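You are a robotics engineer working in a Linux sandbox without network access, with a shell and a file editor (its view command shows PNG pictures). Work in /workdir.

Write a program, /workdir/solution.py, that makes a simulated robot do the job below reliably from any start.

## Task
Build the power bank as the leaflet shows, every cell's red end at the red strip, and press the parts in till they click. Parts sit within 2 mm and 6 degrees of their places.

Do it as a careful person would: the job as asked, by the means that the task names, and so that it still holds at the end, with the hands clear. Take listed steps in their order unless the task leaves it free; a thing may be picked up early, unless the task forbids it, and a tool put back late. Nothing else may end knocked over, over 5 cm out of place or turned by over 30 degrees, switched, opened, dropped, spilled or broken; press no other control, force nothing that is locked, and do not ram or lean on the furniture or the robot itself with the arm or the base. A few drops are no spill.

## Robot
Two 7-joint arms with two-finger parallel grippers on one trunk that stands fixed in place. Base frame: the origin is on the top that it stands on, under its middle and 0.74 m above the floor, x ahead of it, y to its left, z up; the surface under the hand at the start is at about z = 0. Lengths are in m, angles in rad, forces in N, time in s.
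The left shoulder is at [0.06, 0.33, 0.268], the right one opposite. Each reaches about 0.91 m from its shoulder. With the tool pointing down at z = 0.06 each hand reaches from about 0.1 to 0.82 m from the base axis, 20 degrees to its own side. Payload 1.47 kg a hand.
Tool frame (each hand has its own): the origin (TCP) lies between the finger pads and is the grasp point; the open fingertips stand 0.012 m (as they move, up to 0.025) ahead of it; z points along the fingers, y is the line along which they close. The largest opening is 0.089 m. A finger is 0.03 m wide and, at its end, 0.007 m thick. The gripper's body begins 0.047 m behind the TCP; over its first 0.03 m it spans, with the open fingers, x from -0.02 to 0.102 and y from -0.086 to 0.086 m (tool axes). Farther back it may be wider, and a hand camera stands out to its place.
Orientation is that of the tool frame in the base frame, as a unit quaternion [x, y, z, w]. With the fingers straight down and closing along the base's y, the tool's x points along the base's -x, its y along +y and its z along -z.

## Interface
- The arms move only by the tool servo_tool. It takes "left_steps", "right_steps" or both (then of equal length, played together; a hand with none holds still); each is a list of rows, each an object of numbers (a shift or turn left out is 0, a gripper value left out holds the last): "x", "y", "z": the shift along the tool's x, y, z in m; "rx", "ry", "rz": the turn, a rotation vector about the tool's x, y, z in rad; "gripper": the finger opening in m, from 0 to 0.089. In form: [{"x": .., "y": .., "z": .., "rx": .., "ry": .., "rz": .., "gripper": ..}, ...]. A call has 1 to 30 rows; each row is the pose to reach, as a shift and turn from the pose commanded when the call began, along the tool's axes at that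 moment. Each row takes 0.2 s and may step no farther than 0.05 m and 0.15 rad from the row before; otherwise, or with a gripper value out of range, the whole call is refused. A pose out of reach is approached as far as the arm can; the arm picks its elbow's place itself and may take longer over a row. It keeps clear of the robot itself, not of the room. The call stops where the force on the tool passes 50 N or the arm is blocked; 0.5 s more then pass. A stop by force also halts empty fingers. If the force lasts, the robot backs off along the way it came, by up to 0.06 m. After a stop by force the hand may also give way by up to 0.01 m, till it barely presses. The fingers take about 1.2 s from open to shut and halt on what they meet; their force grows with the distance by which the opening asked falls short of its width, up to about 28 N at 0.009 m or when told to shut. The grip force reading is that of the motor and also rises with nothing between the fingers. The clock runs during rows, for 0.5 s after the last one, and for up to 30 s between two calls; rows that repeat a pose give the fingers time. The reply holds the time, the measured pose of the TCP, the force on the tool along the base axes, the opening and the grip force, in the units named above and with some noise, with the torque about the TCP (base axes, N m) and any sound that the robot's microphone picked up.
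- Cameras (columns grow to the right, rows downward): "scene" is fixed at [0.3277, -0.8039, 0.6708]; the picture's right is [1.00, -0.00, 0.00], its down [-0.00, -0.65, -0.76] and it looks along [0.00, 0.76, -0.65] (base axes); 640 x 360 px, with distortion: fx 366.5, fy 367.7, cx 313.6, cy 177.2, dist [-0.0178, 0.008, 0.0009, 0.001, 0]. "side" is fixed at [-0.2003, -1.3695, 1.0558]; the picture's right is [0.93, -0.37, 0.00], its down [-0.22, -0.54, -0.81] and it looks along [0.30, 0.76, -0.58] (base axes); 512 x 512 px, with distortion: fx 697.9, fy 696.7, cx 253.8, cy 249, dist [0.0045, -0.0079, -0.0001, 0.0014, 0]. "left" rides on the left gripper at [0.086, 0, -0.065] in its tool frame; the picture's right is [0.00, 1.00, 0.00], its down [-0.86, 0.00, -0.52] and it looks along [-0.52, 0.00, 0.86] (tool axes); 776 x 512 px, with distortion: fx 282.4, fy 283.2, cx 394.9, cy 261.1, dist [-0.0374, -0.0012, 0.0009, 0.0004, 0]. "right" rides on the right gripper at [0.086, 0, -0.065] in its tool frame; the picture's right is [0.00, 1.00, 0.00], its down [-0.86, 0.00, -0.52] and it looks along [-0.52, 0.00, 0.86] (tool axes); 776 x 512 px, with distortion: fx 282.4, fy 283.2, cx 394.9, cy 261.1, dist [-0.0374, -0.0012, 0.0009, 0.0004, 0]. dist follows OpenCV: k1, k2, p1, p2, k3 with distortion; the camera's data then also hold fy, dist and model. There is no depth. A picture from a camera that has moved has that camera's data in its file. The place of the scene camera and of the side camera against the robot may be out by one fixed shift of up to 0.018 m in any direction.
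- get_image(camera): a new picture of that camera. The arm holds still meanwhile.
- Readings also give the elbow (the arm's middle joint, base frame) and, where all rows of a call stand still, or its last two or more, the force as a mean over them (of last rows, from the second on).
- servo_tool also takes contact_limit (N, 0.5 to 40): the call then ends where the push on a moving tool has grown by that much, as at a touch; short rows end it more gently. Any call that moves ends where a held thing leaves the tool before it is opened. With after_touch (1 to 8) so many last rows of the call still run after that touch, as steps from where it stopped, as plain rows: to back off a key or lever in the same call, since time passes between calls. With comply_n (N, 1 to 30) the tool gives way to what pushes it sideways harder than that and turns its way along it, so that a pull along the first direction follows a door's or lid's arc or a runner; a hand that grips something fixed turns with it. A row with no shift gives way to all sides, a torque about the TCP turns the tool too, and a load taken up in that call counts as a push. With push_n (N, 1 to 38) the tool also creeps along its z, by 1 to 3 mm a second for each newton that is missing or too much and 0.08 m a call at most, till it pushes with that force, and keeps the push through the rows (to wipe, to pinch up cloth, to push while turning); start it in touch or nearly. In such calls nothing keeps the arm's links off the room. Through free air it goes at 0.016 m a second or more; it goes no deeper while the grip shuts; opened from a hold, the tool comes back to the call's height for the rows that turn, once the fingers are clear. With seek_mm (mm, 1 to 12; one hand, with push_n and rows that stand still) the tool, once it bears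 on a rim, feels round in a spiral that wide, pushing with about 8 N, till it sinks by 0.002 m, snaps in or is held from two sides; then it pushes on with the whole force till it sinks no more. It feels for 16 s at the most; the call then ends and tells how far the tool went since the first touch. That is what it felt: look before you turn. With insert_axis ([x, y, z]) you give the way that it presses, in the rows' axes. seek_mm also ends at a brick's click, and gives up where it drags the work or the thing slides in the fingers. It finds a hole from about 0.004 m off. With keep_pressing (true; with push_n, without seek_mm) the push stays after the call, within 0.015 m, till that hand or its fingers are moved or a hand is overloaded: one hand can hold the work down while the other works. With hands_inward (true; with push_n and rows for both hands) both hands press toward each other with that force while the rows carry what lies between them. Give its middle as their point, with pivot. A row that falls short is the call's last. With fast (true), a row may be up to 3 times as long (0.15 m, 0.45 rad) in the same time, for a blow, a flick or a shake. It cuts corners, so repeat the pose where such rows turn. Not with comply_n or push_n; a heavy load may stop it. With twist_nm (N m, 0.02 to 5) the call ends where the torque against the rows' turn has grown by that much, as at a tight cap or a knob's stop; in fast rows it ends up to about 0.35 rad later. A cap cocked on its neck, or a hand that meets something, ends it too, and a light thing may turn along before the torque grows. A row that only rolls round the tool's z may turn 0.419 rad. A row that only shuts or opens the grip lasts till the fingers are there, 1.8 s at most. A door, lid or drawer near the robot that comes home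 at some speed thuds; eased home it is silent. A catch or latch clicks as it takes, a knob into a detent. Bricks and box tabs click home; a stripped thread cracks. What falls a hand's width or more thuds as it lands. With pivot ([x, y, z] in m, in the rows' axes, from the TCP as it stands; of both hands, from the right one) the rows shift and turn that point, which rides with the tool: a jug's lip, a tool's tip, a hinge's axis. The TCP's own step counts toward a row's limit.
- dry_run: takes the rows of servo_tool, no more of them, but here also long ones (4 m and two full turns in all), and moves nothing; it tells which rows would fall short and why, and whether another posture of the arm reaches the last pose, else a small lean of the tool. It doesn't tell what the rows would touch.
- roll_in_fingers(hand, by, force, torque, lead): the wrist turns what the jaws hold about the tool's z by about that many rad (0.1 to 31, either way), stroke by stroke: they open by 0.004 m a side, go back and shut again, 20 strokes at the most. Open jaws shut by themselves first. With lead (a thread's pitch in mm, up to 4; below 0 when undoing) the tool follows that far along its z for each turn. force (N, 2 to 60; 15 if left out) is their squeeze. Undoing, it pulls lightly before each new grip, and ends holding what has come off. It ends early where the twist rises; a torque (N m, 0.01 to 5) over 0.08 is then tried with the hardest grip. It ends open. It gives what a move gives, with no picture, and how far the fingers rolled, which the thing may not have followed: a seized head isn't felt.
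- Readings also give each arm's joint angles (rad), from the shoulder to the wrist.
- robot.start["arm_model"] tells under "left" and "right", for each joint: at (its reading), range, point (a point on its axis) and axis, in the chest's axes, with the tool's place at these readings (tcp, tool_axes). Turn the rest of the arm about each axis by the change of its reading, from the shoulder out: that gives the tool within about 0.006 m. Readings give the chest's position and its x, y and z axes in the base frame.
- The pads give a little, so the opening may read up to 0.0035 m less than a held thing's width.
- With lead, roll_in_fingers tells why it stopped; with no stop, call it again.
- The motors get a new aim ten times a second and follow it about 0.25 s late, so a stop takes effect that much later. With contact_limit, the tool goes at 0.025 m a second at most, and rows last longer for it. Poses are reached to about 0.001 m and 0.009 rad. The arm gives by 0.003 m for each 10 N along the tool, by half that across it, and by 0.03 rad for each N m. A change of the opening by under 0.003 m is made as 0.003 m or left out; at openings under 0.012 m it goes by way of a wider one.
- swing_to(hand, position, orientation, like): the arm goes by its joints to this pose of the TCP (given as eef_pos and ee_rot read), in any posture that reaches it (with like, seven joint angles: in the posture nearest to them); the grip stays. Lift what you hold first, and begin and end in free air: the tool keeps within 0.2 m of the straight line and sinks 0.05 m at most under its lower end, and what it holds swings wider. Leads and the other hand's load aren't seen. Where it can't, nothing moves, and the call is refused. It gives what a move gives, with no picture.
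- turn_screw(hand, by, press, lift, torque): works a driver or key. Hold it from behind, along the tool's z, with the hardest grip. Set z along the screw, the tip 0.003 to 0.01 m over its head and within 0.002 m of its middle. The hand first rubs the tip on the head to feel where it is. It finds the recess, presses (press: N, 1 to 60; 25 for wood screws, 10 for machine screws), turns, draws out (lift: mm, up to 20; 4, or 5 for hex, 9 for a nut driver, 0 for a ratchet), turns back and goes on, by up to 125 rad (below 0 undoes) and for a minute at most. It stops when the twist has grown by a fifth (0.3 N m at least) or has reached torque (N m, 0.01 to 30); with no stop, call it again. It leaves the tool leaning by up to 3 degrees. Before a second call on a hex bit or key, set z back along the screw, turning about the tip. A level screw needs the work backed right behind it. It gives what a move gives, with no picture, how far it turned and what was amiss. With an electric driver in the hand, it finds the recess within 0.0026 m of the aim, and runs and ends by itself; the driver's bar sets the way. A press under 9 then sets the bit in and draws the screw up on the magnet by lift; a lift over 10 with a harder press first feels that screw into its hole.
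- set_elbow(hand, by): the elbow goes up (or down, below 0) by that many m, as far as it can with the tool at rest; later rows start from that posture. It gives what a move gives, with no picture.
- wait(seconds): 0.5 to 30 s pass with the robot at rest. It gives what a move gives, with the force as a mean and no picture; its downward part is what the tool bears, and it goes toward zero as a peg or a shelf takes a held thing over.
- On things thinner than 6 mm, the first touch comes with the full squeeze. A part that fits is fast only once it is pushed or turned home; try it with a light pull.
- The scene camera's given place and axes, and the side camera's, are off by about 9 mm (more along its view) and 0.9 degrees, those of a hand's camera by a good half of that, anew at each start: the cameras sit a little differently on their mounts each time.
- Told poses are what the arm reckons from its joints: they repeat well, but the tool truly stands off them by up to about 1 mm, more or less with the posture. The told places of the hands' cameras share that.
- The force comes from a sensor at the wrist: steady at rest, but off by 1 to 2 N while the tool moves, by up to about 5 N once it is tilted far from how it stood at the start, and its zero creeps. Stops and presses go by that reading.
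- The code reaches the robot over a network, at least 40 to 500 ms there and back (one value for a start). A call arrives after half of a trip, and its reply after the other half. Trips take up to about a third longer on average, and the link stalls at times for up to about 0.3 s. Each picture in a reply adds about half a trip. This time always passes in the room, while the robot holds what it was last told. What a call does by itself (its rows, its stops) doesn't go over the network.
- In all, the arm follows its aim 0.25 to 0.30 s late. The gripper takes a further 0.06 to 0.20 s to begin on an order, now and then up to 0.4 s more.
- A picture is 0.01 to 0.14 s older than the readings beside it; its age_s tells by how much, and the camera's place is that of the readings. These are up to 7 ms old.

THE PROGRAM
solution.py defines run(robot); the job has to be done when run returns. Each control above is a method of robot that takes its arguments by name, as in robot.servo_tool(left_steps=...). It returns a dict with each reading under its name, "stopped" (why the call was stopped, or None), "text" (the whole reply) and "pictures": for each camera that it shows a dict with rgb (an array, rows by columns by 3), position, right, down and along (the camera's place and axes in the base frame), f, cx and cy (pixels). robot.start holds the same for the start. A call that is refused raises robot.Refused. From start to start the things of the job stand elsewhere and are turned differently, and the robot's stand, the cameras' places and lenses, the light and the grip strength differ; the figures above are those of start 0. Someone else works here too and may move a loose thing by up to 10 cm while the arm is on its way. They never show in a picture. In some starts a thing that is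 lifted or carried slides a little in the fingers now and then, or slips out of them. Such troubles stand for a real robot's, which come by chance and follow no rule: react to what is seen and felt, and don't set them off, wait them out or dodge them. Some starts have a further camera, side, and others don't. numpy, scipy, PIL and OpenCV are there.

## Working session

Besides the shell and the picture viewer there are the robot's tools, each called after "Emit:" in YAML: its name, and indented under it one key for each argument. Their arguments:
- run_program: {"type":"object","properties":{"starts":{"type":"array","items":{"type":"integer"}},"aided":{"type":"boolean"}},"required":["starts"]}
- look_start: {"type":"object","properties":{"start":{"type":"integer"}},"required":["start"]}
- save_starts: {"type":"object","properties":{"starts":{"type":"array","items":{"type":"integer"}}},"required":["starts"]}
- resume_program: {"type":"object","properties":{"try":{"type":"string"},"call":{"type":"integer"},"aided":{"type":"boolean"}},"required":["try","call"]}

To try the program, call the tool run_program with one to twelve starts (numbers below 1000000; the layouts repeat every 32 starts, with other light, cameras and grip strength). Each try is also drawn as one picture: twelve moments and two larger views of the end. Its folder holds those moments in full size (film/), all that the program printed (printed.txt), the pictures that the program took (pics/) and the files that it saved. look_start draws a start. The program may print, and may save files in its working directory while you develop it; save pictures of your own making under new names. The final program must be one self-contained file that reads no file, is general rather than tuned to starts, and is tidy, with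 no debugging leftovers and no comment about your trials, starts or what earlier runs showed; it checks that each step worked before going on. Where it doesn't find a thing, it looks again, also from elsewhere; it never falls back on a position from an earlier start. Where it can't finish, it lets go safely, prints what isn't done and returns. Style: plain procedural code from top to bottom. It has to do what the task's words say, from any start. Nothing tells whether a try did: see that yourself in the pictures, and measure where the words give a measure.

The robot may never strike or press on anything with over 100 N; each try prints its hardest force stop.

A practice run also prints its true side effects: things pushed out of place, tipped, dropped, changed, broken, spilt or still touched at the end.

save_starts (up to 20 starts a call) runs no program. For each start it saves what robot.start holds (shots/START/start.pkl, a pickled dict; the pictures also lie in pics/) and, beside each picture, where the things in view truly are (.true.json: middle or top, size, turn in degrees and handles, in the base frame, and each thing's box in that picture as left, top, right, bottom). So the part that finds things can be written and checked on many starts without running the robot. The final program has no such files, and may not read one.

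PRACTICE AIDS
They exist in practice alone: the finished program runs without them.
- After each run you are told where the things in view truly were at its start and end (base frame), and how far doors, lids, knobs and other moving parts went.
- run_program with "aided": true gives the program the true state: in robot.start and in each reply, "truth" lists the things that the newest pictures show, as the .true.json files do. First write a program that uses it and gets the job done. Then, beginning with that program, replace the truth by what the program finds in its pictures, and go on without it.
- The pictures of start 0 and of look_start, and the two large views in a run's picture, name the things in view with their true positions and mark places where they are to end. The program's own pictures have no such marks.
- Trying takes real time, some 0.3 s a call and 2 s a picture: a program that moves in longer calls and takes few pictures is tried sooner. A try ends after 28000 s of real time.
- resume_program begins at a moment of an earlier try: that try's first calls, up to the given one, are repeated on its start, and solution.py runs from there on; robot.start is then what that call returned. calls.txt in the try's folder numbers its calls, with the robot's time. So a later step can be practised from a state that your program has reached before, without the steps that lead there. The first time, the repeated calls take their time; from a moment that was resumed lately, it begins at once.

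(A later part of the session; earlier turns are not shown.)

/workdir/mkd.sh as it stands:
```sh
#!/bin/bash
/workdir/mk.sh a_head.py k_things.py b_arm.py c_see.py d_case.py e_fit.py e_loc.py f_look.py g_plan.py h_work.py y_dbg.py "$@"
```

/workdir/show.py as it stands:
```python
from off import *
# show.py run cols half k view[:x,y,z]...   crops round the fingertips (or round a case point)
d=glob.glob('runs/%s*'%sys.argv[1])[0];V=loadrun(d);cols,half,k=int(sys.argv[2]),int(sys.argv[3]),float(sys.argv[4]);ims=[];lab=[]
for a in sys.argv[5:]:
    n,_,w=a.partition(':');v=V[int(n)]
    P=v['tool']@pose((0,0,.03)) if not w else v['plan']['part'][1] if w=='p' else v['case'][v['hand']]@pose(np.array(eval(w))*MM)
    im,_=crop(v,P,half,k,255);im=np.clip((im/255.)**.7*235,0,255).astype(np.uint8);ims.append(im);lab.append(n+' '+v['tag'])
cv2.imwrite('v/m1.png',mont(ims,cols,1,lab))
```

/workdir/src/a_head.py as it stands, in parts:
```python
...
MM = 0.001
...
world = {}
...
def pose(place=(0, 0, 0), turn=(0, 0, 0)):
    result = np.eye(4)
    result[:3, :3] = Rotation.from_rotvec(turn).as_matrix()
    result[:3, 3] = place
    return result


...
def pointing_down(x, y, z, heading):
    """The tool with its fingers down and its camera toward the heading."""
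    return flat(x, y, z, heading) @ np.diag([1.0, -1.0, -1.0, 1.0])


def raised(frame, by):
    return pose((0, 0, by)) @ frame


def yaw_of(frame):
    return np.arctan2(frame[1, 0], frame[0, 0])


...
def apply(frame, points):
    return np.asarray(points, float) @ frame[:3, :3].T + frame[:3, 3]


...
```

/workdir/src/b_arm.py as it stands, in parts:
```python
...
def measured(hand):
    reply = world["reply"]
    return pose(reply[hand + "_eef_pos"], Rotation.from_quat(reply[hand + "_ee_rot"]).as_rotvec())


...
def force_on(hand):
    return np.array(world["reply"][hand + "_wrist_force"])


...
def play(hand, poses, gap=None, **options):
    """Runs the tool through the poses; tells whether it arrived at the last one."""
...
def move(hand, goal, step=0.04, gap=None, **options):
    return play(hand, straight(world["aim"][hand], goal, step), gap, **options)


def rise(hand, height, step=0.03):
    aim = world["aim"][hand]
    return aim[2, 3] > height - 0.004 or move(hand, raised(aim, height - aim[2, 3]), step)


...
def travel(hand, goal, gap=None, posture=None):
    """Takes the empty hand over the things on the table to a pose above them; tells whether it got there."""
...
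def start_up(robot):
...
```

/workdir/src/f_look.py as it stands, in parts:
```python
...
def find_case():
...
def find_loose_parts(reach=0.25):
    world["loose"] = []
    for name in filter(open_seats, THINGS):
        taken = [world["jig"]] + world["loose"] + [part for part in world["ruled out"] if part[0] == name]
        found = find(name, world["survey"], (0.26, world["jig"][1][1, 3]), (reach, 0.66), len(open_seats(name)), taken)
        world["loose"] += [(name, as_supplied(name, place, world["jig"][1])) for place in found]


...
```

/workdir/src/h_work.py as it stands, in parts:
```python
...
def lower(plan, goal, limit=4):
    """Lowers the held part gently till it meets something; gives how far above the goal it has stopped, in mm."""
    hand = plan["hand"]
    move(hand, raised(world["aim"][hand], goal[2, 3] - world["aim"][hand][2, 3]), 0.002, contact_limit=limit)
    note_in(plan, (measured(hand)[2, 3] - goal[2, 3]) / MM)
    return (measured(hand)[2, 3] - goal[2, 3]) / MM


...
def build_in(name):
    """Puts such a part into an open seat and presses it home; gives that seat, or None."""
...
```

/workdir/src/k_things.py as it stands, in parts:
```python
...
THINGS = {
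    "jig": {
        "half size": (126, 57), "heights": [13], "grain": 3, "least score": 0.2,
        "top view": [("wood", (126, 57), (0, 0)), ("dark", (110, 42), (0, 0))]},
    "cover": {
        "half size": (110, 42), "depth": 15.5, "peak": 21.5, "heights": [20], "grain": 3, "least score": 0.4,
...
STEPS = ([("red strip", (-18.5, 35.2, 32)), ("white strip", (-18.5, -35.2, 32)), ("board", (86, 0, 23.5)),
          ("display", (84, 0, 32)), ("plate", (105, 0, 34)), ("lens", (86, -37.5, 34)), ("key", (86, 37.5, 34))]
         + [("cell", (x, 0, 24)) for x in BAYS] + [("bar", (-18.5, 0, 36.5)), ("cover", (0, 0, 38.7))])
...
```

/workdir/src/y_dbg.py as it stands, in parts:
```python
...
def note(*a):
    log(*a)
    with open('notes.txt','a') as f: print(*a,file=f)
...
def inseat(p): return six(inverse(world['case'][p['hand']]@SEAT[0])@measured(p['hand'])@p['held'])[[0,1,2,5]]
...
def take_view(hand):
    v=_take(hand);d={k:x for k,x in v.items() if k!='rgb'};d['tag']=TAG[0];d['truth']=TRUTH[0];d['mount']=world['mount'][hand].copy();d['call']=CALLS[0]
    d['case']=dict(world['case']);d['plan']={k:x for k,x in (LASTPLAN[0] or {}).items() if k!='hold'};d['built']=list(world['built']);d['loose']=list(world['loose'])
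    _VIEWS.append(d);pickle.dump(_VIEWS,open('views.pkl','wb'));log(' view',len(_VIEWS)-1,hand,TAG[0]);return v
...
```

View /workdir/v/m1.png

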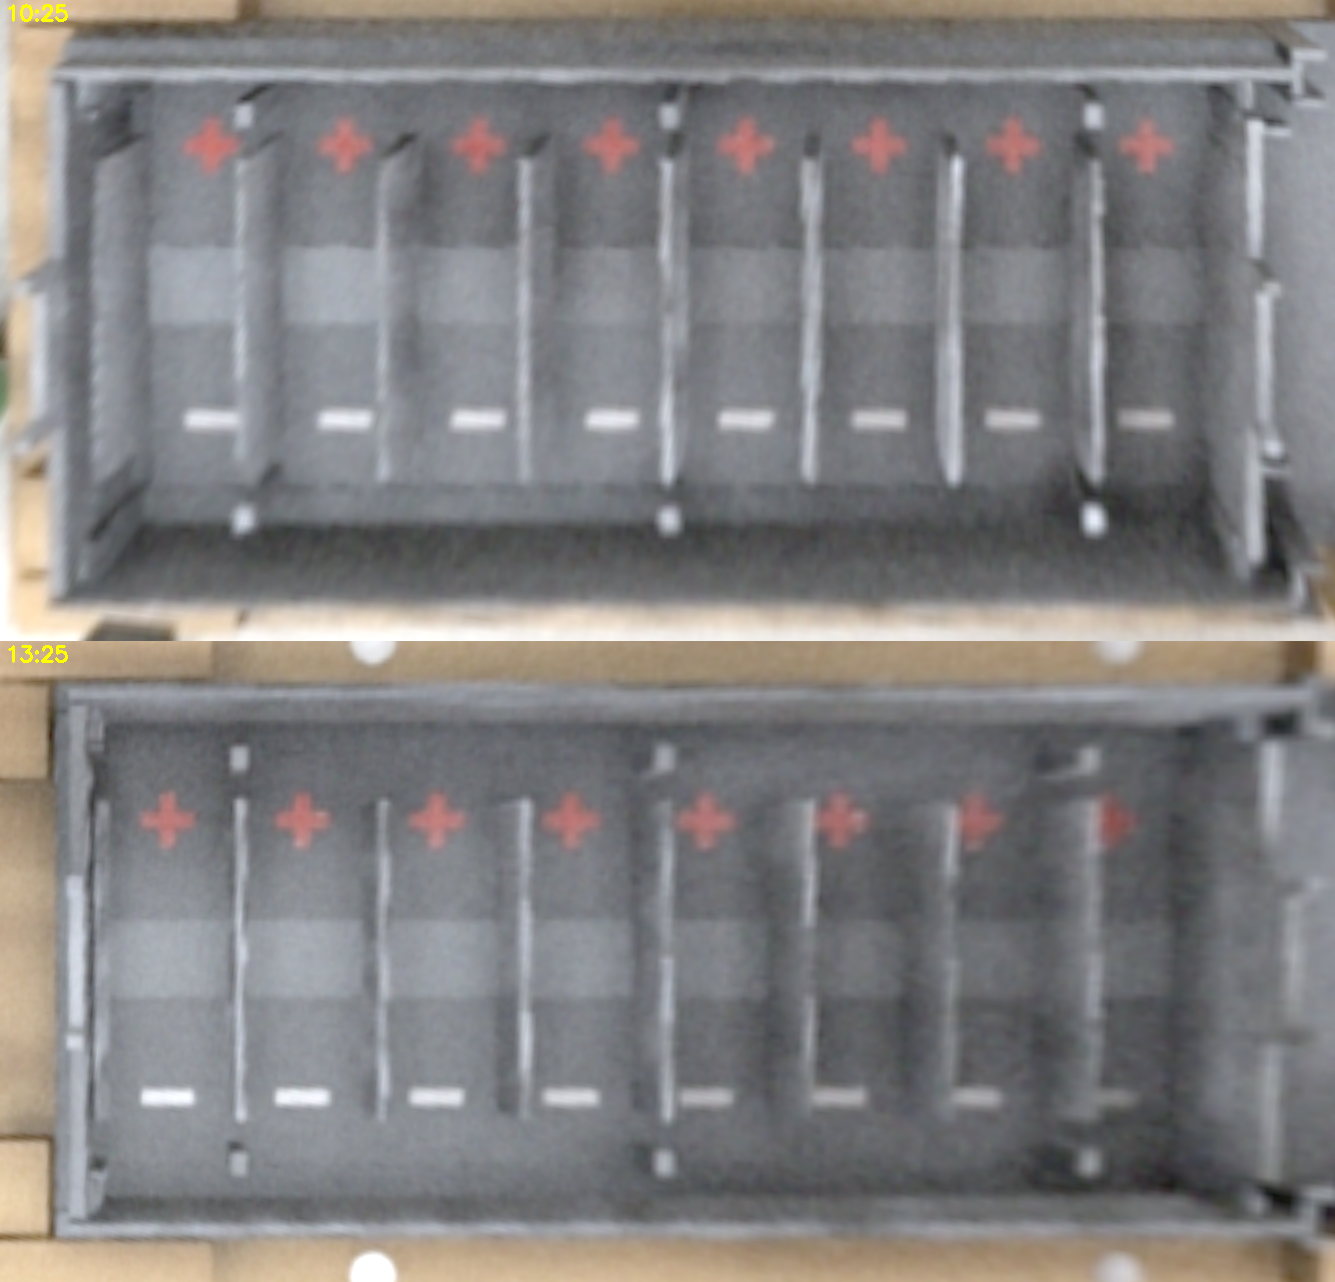

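```bash
cd /workdir && grep " mv \(19[1-5]\|21[4-8]\|23[7-9]\|24[0-7]\|26[4-9]\|27[0-6]\) " runs/030_start19/log.txt | cut -c1-230 | sed 's/ q .*//; s/miss \[[^]]*\]//'
cat > src/t_x.py <<'EOF'
def feel_way_in(plan,entry,goal):
    hand=plan['hand'];axes=world['case'][hand][:3,:2];inward=THINGS[plan['part'][0]]['contacts']
    F=lambda: np.r_[force_on(hand)@axes,force_on(hand)[2]]
    move(hand,pose(axes@(-1.0,0.2*inward)*MM)@entry,.015);above=lower(plan,goal,3)
    if above>2.8:
        move(hand,raised(measured(hand),1.2*MM))
        move(hand,pose(axes[:,0]*4*MM)@world['aim'][hand],.0003,contact_limit=2.5);note('  end',inseat(plan),F())
        above=lower(plan,goal,7);note('  F',F())
    if above>2.8: rise(hand,entry[2,3]+.002,.008);return False
    c=measured(hand)
    for ax,lim in ((0,2.5),(1,1.6)):
        for sgn in (1,-1):
            for k in range(1,9):
                play(hand,[pose(axes[:,ax]*sgn*k*.4*MM)@c]*3);note('  probe',ax,inseat(plan),F())
                if abs(F()[ax])>lim: break
            play(hand,[c]*2)
    for x in (0,.5,-.5,1,-1,1.5,-1.5,-2.2):
        rise(hand,entry[2,3],.008);move(hand,pose(axes[:,0]*x*MM)@raised(c,entry[2,3]-c[2,3]));note('  try',x);lower(plan,goal,2.5)
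    rise(hand,entry[2,3],.008);move(hand,raised(c,entry[2,3]-c[2,3]));lower(plan,goal,4)
    return True
def run(robot):
    start_up(robot);find_case();find_loose_parts()
    h='right';case=world['case'][h];TAG[0]='slot'
    for x,hd in ((-104,0),(-104,np.pi/2),(67,np.pi),(67,np.pi/2)):
        c=apply(case,(x*MM,.035,0));t=pointing_down(*c[:2],.065,yaw_of(case)+hd)@pose((-.03,0,0))
        if travel(h,t,.089): take_view(h)
    for name,_ in STEPS[:2]:
        seat=build_in(name)
        if seat is None: break
        world['built'].append((name,seat))
EOF
./mkd.sh t_x.py && python3 undef.py
```

```text
 mv 191 r t402 at [413.9 -31.6 121.2]  F [-0.3 -0.3  0.6] op 16.0   
 mv 192 r t404 at [416.4 -31.2  81.2]  F [-0.5  0.1  0.7] op 16.0   
 mv 193 r t407 at [421.  -31.4  36.3]  F [-0.2 -0.3  0.7] op 16.0 {'contact_limit': 4}  
 mv 194 r t408 at [421.1 -31.3  36.5]  F [-0.2 -0.1  0.9] op 4.2   
 mv 195 r t411 at [421.2 -31.6  67.2]  F [0.  0.3 0.8] op 0.0  STOP 
 mv 214 r t450 at [416.9  31.6  71.8]  F [-0.5 -0.4  0.9] op 28.9   
 mv 215 r t454 at [417.3  31.9  24.9]  F [-0.6 -0.4  1.5] op 28.9 {'contact_limit': 4} STOP 
 mv 216 r t456 at [417.4  32.   27. ]  F [-0.3 -0.4  1. ] op 28.9   
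 mv 217 r t457 at [417.4  32.   26.9]  F [ 0.  -0.3  0.9] op 16.7   
 mv 218 r t458 at [417.4  31.9  27.1]  F [-0.4 -0.4  0.8] op 0.0  STOP 
 mv 237 r t502 at [430.7 -93.8 111.9]  F [-0.2  0.1  0.5] op 29.6   
 mv 238 r t504 at [430.  -94.1  71.2]  F [-0.1 -0.2  0.8] op 29.6   
 mv 239 r t508 at [431.2 -93.6  24.7]  F [-0.5  0.   1.2] op 29.6 {'contact_limit': 4} STOP 
 mv 240 r t509 at [431.  -93.8  26.4]  F [-0.4  0.2  0.9] op 29.6   
 mv 241 r t511 at [431.2 -93.7  26.9]  F [-0.3  0.1  0.7] op 16.7   
 mv 242 r t513 at [430.9 -93.9  57. ]  F [-0.1  0.4  0.5] op 16.7   
 mv 243 r t514 at [431.3 -93.7  82.7]  F [0.1 0.1 0.6] op 16.7   
 mv 246 r t517 at [430.3 -93.7 130.2]  F [-0.5  0.2  0.4] op 16.7   
 mv 247 r t518 at [398.1 -90.5 129.2]  F [-0.6  0.   0.7] op 0.0  STOP 
 mv 264 r t549 at [410.7  24.5 111.4]  F [-0.3 -0.2  1. ] op 28.5   
 mv 265 r t551 at [411.1  25.1  71.4]  F [-0.3  0.1  0.9] op 28.5   
 mv 266 r t555 at [410.5  25.2  24.7]  F [-0.8  0.1  1.6] op 28.5 {'contact_limit': 4} STOP 
 mv 267 r t556 at [409.9  25.5  27.1]  F [-0.6  0.   0.8] op 28.5   
 mv 268 r t558 at [409.8  25.5  27.1]  F [-0.6  0.   0.8] op 16.7   
 mv 269 r t560 at [411.3  25.8  57. ]  F [-0.3  0.2  0.2] op 16.7   
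 mv 270 r t562 at [410.5  25.5  81.5]  F [-0.2  0.2  0.6] op 16.7   
 mv 273 r t564 at [410.   25.1 128.5]  F [-0.3  0.1  0.5] op 16.7   
 mv 274 r t570 at [483.7 -17.6  98.1]  F [-0.7  0.3  0.1] op 16.7   
 mv 275 l t577 at [398.4 380.3 176.9]  F [ 0.5  0.2 -0.3] op 16.0   
 mv 276 l t582 at [397.6 102.1 152.5]  F [ 0.4 -0.3 -1.1] op 16.0  STOP 
1698 ../solution.py
unused ['run']
```

Emit:
run_program:
  starts: [18,7,17,20]
  aided: true

```text
start 18: the program ran to its end; ended at 410 s after 255 calls; force stops 0; side effects: none; picture: runs/031_start18/film.png
truly, at the start (base frame, m): red contact strip middle [0.469, 0.157, 0.013], turned -96.0 degrees; white contact strip middle [0.43, 0.161, 0.013], turned -96.0 degrees; orange port plate middle [0.201, -0.534, 0.014], turned -87.0 degrees; white torch lens middle [0.188, -0.429, 0.014], turned -87.0 degrees; purple key panel middle [0.191, -0.481, 0.014], turned -87.0 degrees; green round cell middle [0.344, 0.371, 0.009], turned 126.0 degrees; green round cell middle [0.321, 0.258, 0.014], turned 84.0 degrees; green round cell middle [0.131, 0.184, 0.009], turned 121.0 degrees; green round cell middle [0.314, 0.19, 0.014], turned -96.0 degrees; green round cell middle [0.37, 0.171, 0.013], turned 2.0 degrees; green round cell middle [0.307, 0.123, 0.014], turned -96.0 degrees; green round cell middle [0.308, 0.04, 0.015], turned -18.0 degrees; green round cell middle [0.399, 0.015, 0.009], turned -96.0 degrees; blue socket board middle [0.182, -0.325, 0.02], turned -87.0 degrees; charge display middle [0.186, -0.38, 0.014], turned -87.0 degrees; yellow cell bar middle [0.251, -0.421, 0.016], turned -87.0 degrees
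truly, at the end (base frame, m): red contact strip middle [0.355, -0.102, 0.024], turned -90.0 degrees; white contact strip middle [0.285, -0.102, 0.024], turned -90.0 degrees; orange port plate middle [0.201, -0.534, 0.014], turned -87.0 degrees; white torch lens middle [0.188, -0.429, 0.014], turned -87.0 degrees; purple key panel middle [0.191, -0.481, 0.014], turned -87.0 degrees; green round cell middle [0.344, 0.371, 0.009], turned 126.0 degrees; green round cell middle [0.321, 0.258, 0.014], turned 84.0 degrees; green round cell middle [0.131, 0.184, 0.009], turned 121.0 degrees; green round cell middle [0.314, 0.19, 0.014], turned -96.0 degrees; green round cell middle [0.37, 0.171, 0.013], turned 2.0 degrees; green round cell middle [0.307, 0.123, 0.014], turned -96.0 degrees; green round cell middle [0.308, 0.04, 0.015], turned -18.0 degrees; green round cell middle [0.399, 0.015, 0.009], turned -96.0 degrees; blue socket board middle [0.182, -0.325, 0.02], turned -87.0 degrees; charge display middle [0.186, -0.38, 0.014], turned -87.0 degrees; yellow cell bar middle [0.251, -0.421, 0.016], turned -87.0 degrees

start 7: the program ran to its end; ended at 676 s after 425 calls; force stops 0; side effects: none; picture: runs/031_start7/film.png
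truly, at the start (base frame, m): red contact strip middle [0.476, 0.271, 0.013], turned -90.0 degrees; white contact strip middle [0.436, 0.271, 0.013], turned -90.0 degrees; orange port plate middle [0.281, -0.428, 0.014], turned -98.0 degrees; white torch lens middle [0.288, -0.323, 0.014], turned -98.0 degrees; purple key panel middle [0.281, -0.374, 0.014], turned -98.0 degrees; green round cell middle [0.212, 0.328, 0.009], turned 63.0 degrees; green round cell middle [0.222, 0.299, 0.011], turned -98.0 degrees; green round cell middle [0.334, 0.295, 0.016], turned -109.0 degrees; green round cell middle [0.397, 0.253, 0.013], turned -172.0 degrees; green round cell middle [0.318, 0.253, 0.014], turned 90.0 degrees; green round cell middle [0.292, 0.173, 0.015], turned -116.0 degrees; green round cell middle [0.203, 0.197, 0.009], turned 123.0 degrees; green round cell middle [0.228, 0.065, 0.009], turned -59.0 degrees; blue socket board middle [0.303, -0.219, 0.02], turned -98.0 degrees; charge display middle [0.295, -0.273, 0.014], turned -98.0 degrees; yellow cell bar middle [0.352, -0.327, 0.016], turned -98.0 degrees
truly, at the end (base frame, m): red contact strip middle [0.423, -0.008, 0.009], turned -90.0 degrees; white contact strip middle [0.436, 0.271, 0.013], turned -90.0 degrees; orange port plate middle [0.281, -0.428, 0.014], turned -98.0 degrees; white torch lens middle [0.288, -0.323, 0.014], turned -98.0 degrees; purple key panel middle [0.281, -0.374, 0.014], turned -98.0 degrees; green round cell middle [0.212, 0.328, 0.009], turned 63.0 degrees; green round cell middle [0.222, 0.299, 0.011], turned -98.0 degrees; green round cell middle [0.334, 0.295, 0.016], turned -109.0 degrees; green round cell middle [0.397, 0.253, 0.013], turned -172.0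 degrees; green round cell middle [0.318, 0.253, 0.014], turned 90.0 degrees; green round cell middle [0.292, 0.173, 0.015], turned -116.0 degrees; green round cell middle [0.203, 0.197, 0.009], turned 123.0 degrees; green round cell middle [0.228, 0.065, 0.009], turned -59.0 degrees; blue socket board middle [0.303, -0.219, 0.02], turned -98.0 degrees; charge display middle [0.295, -0.273, 0.014], turned -98.0 degrees; yellow cell bar middle [0.352, -0.327, 0.016], turned -98.0 degrees

start 17: the program ran to its end; ended at 342 s after 223 calls; force stops 0; side effects: none; picture: runs/031_start17/film.png
truly, at the start (base frame, m): red contact strip middle [0.443, 0.08, 0.013], turned -90.0 degrees; white contact strip middle [0.403, 0.08, 0.013], turned -90.0 degrees; orange port plate middle [0.168, -0.657, 0.014], turned -98.0 degrees; white torch lens middle [0.175, -0.552, 0.014], turned -98.0 degrees; purple key panel middle [0.168, -0.604, 0.014], turned -98.0 degrees; green round cell middle [0.4, 0.309, 0.009], turned -61.0 degrees; green round cell middle [0.254, 0.241, 0.011], turned 30.0 degrees; green round cell middle [0.353, 0.165, 0.013], turned 14.0 degrees; green round cell middle [0.285, 0.097, 0.014], turned -90.0 degrees; green round cell middle [0.285, 0.063, 0.014], turned 90.0 degrees; green round cell middle [0.275, -0.003, 0.015], turned 108.0 degrees; green round cell middle [0.149, 0.065, 0.009], turned 26.0 degrees; green round cell middle [0.285, -0.039, 0.014], turned -90.0 degrees; blue socket board middle [0.19, -0.448, 0.02], turned -98.0 degrees; charge display middle [0.182, -0.503, 0.014], turned -98.0 degrees; yellow cell bar middle [0.239, -0.556, 0.016], turned -98.0 degrees
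truly, at the end (base frame, m): red contact strip middle [0.355, -0.202, 0.024], turned -90.0 degrees; white contact strip middle [0.285, -0.202, 0.024], turned -90.0 degrees; orange port plate middle [0.168, -0.657, 0.014], turned -98.0 degrees; white torch lens middle [0.175, -0.552, 0.014], turned -98.0 degrees; purple key panel middle [0.168, -0.604, 0.014], turned -98.0 degrees; green round cell middle [0.4, 0.309, 0.009], turned -61.0 degrees; green round cell middle [0.353, 0.165, 0.013], turned 14.0 degrees; green round cell middle [0.285, 0.097, 0.014], turned -90.0 degrees; green round cell middle [0.285, 0.063, 0.014], turned 90.0 degrees; green round cell middle [0.275, -0.003, 0.015], turned 108.0 degrees; green round cell middle [0.149, 0.065, 0.009], turned 26.0 degrees; green round cell middle [0.285, -0.039, 0.014], turned -90.0 degrees; blue socket board middle [0.19, -0.448, 0.02], turned -98.0 degrees; charge display middle [0.182, -0.503, 0.014], turned -98.0 degrees; yellow cell bar middle [0.239, -0.556, 0.016], turned -98.0 degrees; orange power bank lid middle [0.332, -0.569, 0.025], turned -98.0 degrees

start 20: the program ran to its end; ended at 1960 s after 960 calls; force stops 0; side effects: none; picture: runs/031_start20/film.png
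truly, at the start (base frame, m): red contact strip middle [0.461, 0.095, 0.013], turned -85.0 degrees; white contact strip middle [0.421, 0.091, 0.013], turned -85.0 degrees; orange port plate middle [0.284, -0.656, 0.014], turned -92.0 degrees; white torch lens middle [0.281, -0.55, 0.014], turned -92.0 degrees; purple key panel middle [0.279, -0.602, 0.014], turned -92.0 degrees; green round cell middle [0.293, 0.2, 0.014], turned -85.0 degrees; green round cell middle [0.296, 0.166, 0.014], turned 95.0 degrees; green round cell middle [0.142, 0.051, 0.009], turned 166.0 degrees; green round cell middle [0.19, 0.062, 0.009], turned -176.0 degrees; green round cell middle [0.305, 0.064, 0.014], turned 95.0 degrees; green round cell middle [0.066, -0.112, 0.009], turned -108.0 degrees; green round cell middle [0.165, -0.2, 0.009], turned 153.0 degrees; green round cell middle [0.09, -0.176, 0.009], turned -75.0 degrees; blue socket board middle [0.285, -0.445, 0.02], turned -92.0 degrees; charge display middle [0.283, -0.5, 0.014], turned -92.0 degrees; yellow cell bar middle [0.344, -0.548, 0.016], turned -92.0 degrees
truly, at the end (base frame, m): red contact strip middle [0.355, -0.202, 0.024], turned -90.0 degrees; white contact strip middle [0.448, -0.233, 0.009], turned -90.0 degrees; orange port plate middle [0.284, -0.656, 0.014], turned -92.0 degrees; white torch lens middle [0.281, -0.55, 0.014], turned -92.0 degrees; purple key panel middle [0.279, -0.602, 0.014], turned -92.0 degrees; green round cell middle [0.293, 0.2, 0.014], turned -85.0 degrees; green round cell middle [0.296, 0.166, 0.014], turned 95.0 degrees; green round cell middle [0.142, 0.051, 0.009], turned 166.0 degrees; green round cell middle [0.19, 0.062, 0.009], turned -176.0 degrees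; green round cell middle [0.305, 0.064, 0.014], turned 95.0 degrees; green round cell middle [0.066, -0.112, 0.009], turned -108.0 degrees; green round cell middle [0.165, -0.2, 0.009], turned 153.0 degrees; green round cell middle [0.09, -0.176, 0.009], turned -75.0 degrees; blue socket board middle [0.285, -0.445, 0.02], turned -92.0 degrees; charge display middle [0.283, -0.5, 0.014], turned -92.0 degrees; yellow cell bar middle [0.344, -0.548, 0.016], turned -92.0 degrees
```

```bash
cd /workdir; for s in 18 17; do echo == $s; grep "probe\|try\|in above\|  end\|  F\|held\|after" runs/031_start$s/notes.txt | sed 's/call.*//' | awk '{k=$0; sub(/\[[^[]*$/,"",k); if(k!=p) print; p=k}' | cut -c1-90 | paste - - | head -60; done
```

```text
== 18
  held [-0.5  0.   0.7 -0.   0.   0.1] s1.00 op 4.1 true [-1.  -0.9  1.3] 0 tilt 2	  in above 0.3 [-0.5 -0.2  5.3  0.1] 
  probe 0 [-0.5 -0.3  4.8  0.1] [ 0.9  0.4 -0.1]	  probe 0 [ 0.6 -0.2  4.5  0. ] [-0.3  0.5 -0.1]
  probe 0 [ 0.6 -0.2  4.6  0. ] [-0.2  0.5  0. ]	  probe 0 [ 0.6 -0.2  4.6  0.1] [-0.2  0.4 -0.1]
  probe 0 [ 0.7 -0.2  4.5  0.1] [-2.6  0.1  0.5]	  probe 0 [-0.4 -0.4  5.8  0. ] [2.1 0.7 0. ]
  probe 0 [-0.4 -0.4  5.8  0.1] [2.4 0.5 0. ]	  probe 0 [-0.4 -0.   5.3  0.1] [ 2.8 -0.4  0.8]
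  probe 1 [-0.4 -0.   5.2  0.1] [ 2.7 -0.3  0.6]	  probe 1 [-0.5  0.1  5.1  0.1] [ 2.9 -0.6  0. ]
  probe 1 [-0.4  0.2  4.9  0. ] [ 2.6 -2.   0.5]	  probe 1 [-0.5 -0.   5.1  0. ] [ 2.8  0.4 -0.3]
  probe 1 [-0.4 -0.2  5.4  0. ] [ 3.   1.7 -0.6]	  try 0
  in above 2.6 [-0.3 -0.8  7.6  0. ] 	  try 0.5
  in above 5.4 [-0.1 -0.2 10.4  0. ] 	  try -0.5
  in above 6.0 [-1.5 -0.6 11.   0.4] 	  try 1
  in above 5.6 [ 0.2 -0.3 10.6  0.3] 	  try -1
  in above 6.2 [-2.1 -0.4 11.2  0.4] 	  try 1.5
  in above 6.9 [ 1.5 -0.2 11.9  0. ] 	  try -1.5
  in above 6.2 [-2.  -0.3 11.2 -0.1] 	  try -2.2
  in above 9.1 [-2.7  0.6 14.1 -0.1] 	  in above 0.1 [-0.3 -0.4  5.1  0.2] 
  after true [-0.4 -0.8  0.5] 0 tilt 0	  held [-0.6  0.6  0.4 -0.  -0.1 -0. ] s0.79 op 4.1 true [-1.2  0.3  0.8] 0 tilt 1
  in above 6.5 [-1.3  1.3 11.4 -0.1] 	  end [ 2.8  1.6 12.1 -0.1] [-0.2  0.5 -0.3]
  in above 5.6 [ 3.5  2.1 10.5 -0.5] 	  F [0.4 0.4 0.9]
  held [ 0.3 -0.3 -0.   0.  -0.   0.1] s1.00 op 4.1 true [ 0.1 -0.1  0.4] 0 tilt 1	  in above 1.0 [-0.6 -0.3  5.9 -0.2] 
  probe 0 [-0.6 -0.2  5.7 -0.2] [ 0.7  0.5 -0.1]	  probe 0 [ 0.5 -0.1  5.5 -0. ] [-0.3  0.5 -0.4]
  probe 0 [ 0.6 -0.1  5.5 -0. ] [-0.3  0.5 -0.5]	  probe 0 [ 0.6 -0.1  5.6 -0.2] [-0.2  0.5 -0.3]
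  probe 0 [ 0.7 -0.   5.6 -0. ] [-2.7  0.2 -1.1]	  probe 0 [-0.3 -0.4  6.2 -0. ] [ 0.3  0.5 -0.2]
  probe 0 [-0.3 -0.4  6.  -0.2] [ 2.5  0.7 -0.4]	  probe 0 [-0.4 -0.5  6.1 -0.2] [ 2.5  0.7 -0.5]
  probe 0 [-0.4 -0.5  6.5 -0.2] [ 4.2  1.  -1. ]	  probe 1 [-0.4 -0.4  6.4 -0. ] [ 4.1 -0.2  0.1]
  probe 1 [-0.4 -0.4  6.4 -0.2] [ 4.1 -0.1  0.1]	  probe 1 [-0.3  0.   6.  -0. ] [ 4.1 -1.6  0.4]
  probe 1 [-0.6  0.7  5.8 -0.2] [ 4.4 -4.4 -0.5]	  probe 1 [-0.6  0.6  5.9 -0. ] [ 4.5 -1.9 -1. ]
  try 0	  in above 5.4 [-0.3 -0.5 10.3 -0.2] 
  try 0.5	  in above 0.5 [ 0.2 -0.2  5.4 -0.2] 
  try -0.5	  in above 5.4 [-0.6 -0.3 10.3 -0.2] 
  try 1	  in above 0.5 [ 0.5 -0.3  5.4 -0.2] 
  try -1	  in above 6.8 [-1.6 -0.3 11.7 -0.2] 
  try 1.5	  in above 5.4 [ 0.9  0.1 10.3 -0.2] 
  try -1.5	  in above 9.9 [-2.5 -0.3 14.8 -0.2] 
  try -2.2	  in above 9.6 [-2.8  0.1 14.5 -0.2] 
  in above 0.2 [-0.2 -0.1  5.1 -0.5] 	  after true [-0.4 -0.1  0.5] 0 tilt 0
== 17
  held [ 0.3  0.8  0.2 -0.  -0.1  0.1] s1.00 op 4.0 true [ 0.8 -1.1  0.4] 0 tilt 3	  in above 7.6 [-1.5  0.1 11.6  0. ] 
  end [ 2.7  0.4 13.4  0. ] [ 0.4 -0.   0. ]	  in above 5.0 [2.2 0.2 9.1 0. ] 
  F [0.1 0.1 0. ]	!! 116 right  stopped in row 1 (right hand): the held thing left the tool; the commanded p
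  after true [ 1.  -0.8  0.5] -0 tilt 0	  held [ 0.2  0.6  0.7 -0.  -0.5 -0.2] s0.65 op 4.0 true [ 1.1 -0.9  1.8] -0 tilt 2
  in above 5.9 [-1.5  1.  10.4  0.1] 	  end [ 0.7  1.4 11.2  0.1] [-0.7 -0.1  0.3]
  in above 6.2 [ 0.6  1.2 10.7  0.1] 	  F [-0.  -0.2  0.7]
  held [ 0.3  0.1  0.6 -0.  -0.3  0. ] s0.52 op 4.0 true [ 0.6 -1.   1.4] -0 tilt 1	  in above 6.1 [-0.7 -0.3 10.6  0.2] 
  end [ 0.6  0.2 11.8 -0. ] [-0.6 -0.5 -0.2]	  in above 0.2 [ 0.8 -0.7  4.7 -0. ] 
  F [-0.2 -0.9  0.2]	  probe 0 [ 0.8 -0.7  4.7 -0. ] [-0.2 -0.9  0.1]
  probe 0 [ 0.9 -0.7  4.8 -0. ] [-3.  -1.7  0.5]	  probe 0 [ 0.8 -0.8  4.8 -0. ] [-0.6 -0.8 -0.2]
  probe 0 [-0.1 -0.9  4.8 -0. ] [ 0.4 -0.2  0.4]	  probe 0 [-0.3 -1.1  4.7 -0. ] [2.7 0.1 0.5]
  probe 1 [ 0.5 -0.5  4.3 -0. ] [-0.2 -2.7  0.5]	  probe 1 [ 0.5 -0.7  5.3 -0. ] [-0.2 -0.5  0.3]
  probe 1 [ 0.5 -1.7  4.1  0.2] [-0.1  0.   0.5]	  probe 1 [ 0.5 -1.8  4.1  0.2] [0.  0.2 0.3]
  probe 1 [ 0.5 -2.1  5.4 -0. ] [0.  2.  0.3]	  try 0
  in above 5.5 [ 0.8 -0.5 10.  -0.4] 	  try 0.5
  in above 6.0 [ 1.4 -0.7 10.5  0.2] 	  try -0.5
  in above 5.9 [ 0.2 -0.6 10.4 -0. ] 	  try 1
  in above 6.0 [ 2.  -0.4 10.5 -0.4] 	  try -1
  in above 5.0 [-0.3 -0.5  9.5  0.1] 	  try 1.5
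  in above 6.2 [ 2.6 -1.1 10.7  0.1] 	  try -1.5
  in above 6.0 [-1.1 -0.4 10.5  0.2] 	  try -2.2
  in above 9.1 [-1.6 -0.4 13.6  0.2] 	  in above 6.1 [ 0.5 -0.3 10.6 -0.3] 
  after true [ 1.  -1.9  0.5] -0 tilt 0	
```

```bash
cd /workdir && export OMP_NUM_THREADS=1; for s in 7 20; do echo == $s; grep "in above\|  end\|  F\|held\|after" runs/031_start$s/notes.txt | sed 's/call.*//' | cut -c1-90 | head -24; done; grep -n " view .* slot" runs/031_start18/log.txt; python3 show.py 031_start18 2 80 4 22:-104,35,25 23:-104,35,25 24:67,35,25 25:67,35,25
```

```text
== 7
  held [-0.6  0.4  0.7 -0.  -0.2 -0.2] s1.00 op 4.0 true [-0.1 -0.3  0.4] 0 tilt 0
  in above 6.1 [-0.6  0.7 11.1 -0.2] 
  end [ 0.7  0.6 11.9 -0.2] [-0.3 -0.3 -0.7]
  in above 4.4 [ 0.5  0.6  9.4 -0. ] 
  F [-0.5 -0.1  0.8]
  held [ 0.1  0.  -0.  -0.  -0.   0. ] s1.00 op 4.0 true [ 0.6 -0.3  0.2] 0 tilt 0
  in above 6.5 [-1.   0.1 11.5 -0.1] 
  end [ 3.5  0.4 13.3 -0.1] [-0.   0.2 -0.7]
  in above 6.3 [ 3.9  0.7 11.3 -0.1] 
  F [0. 0. 0.]
== 20
  held [-0.8  1.2  0.7 -0.  -0.4 -0.1] s0.96 op 4.0 true [ 0.2 -0.1 -0. ] 0 tilt 1
  in above 7.1 [-1.2  0.2 12.1 -0.1] 
  end [ 2.1  0.7 13.4 -0.1] [-0.1 -0.2  0.5]
  in above 0.0 [ 1.2  0.8  5.  -0.1] 
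  F [-2.8 -0.1  1. ]
  in above -0.2 [ 1.   0.9  4.8 -0.1] 
  in above 10.1 [ 2.3  0.4 15.1 -0.6] 
  in above 5.9 [ 0.8  0.6 10.9 -0.1] 
  in above 7.8 [ 2.   1.1 12.8 -0.1] 
  in above 5.3 [-0.   1.2 10.3 -0.1] 
  in above 8.0 [ 2.2  1.  13.  -0.1] 
  in above -0.3 [ 0.2  0.7  4.7 -0.1] 
  in above 6.3 [-1.   1.2 11.3 -0.1] 
  in above 0.6 [ 1.   0.8  5.6 -0.2] 
  after true [1.4 0.1 0.5] -0 tilt 0
  held [ 0.  -0.7  0.3  0.   0.2 -0.1] s0.92 op 4.0 true [0.4 0.  0.7] 0 tilt 2
  in above 9.2 [-1.2 -0.3 14.6  0.1] 
  end [ 3.3 -0.3 15.1  0.1] [ 0.1  0.2 -0.1]
  in above 4.0 [ 2.9 -0.   9.4  0.1] 
  F [-0.   0.4  0. ]
  held [-0.1  0.1 -0.9 -0.  -0.7 -0. ] s0.96 op 4.0 true [ 1.  -0.4 -0. ] -0 tilt 1
  in above 7.7 [-1.4  0.  12.2  0.1] 
  end [ 3.   0.6 13.6 -0. ] [-0.   0.3 -0.2]
  in above 4.5 [2.6 1.1 9.  0.1] 
78: view 22 right slot
80: view 23 right slot
82: view 24 right slot
84: view 25 right slot
```

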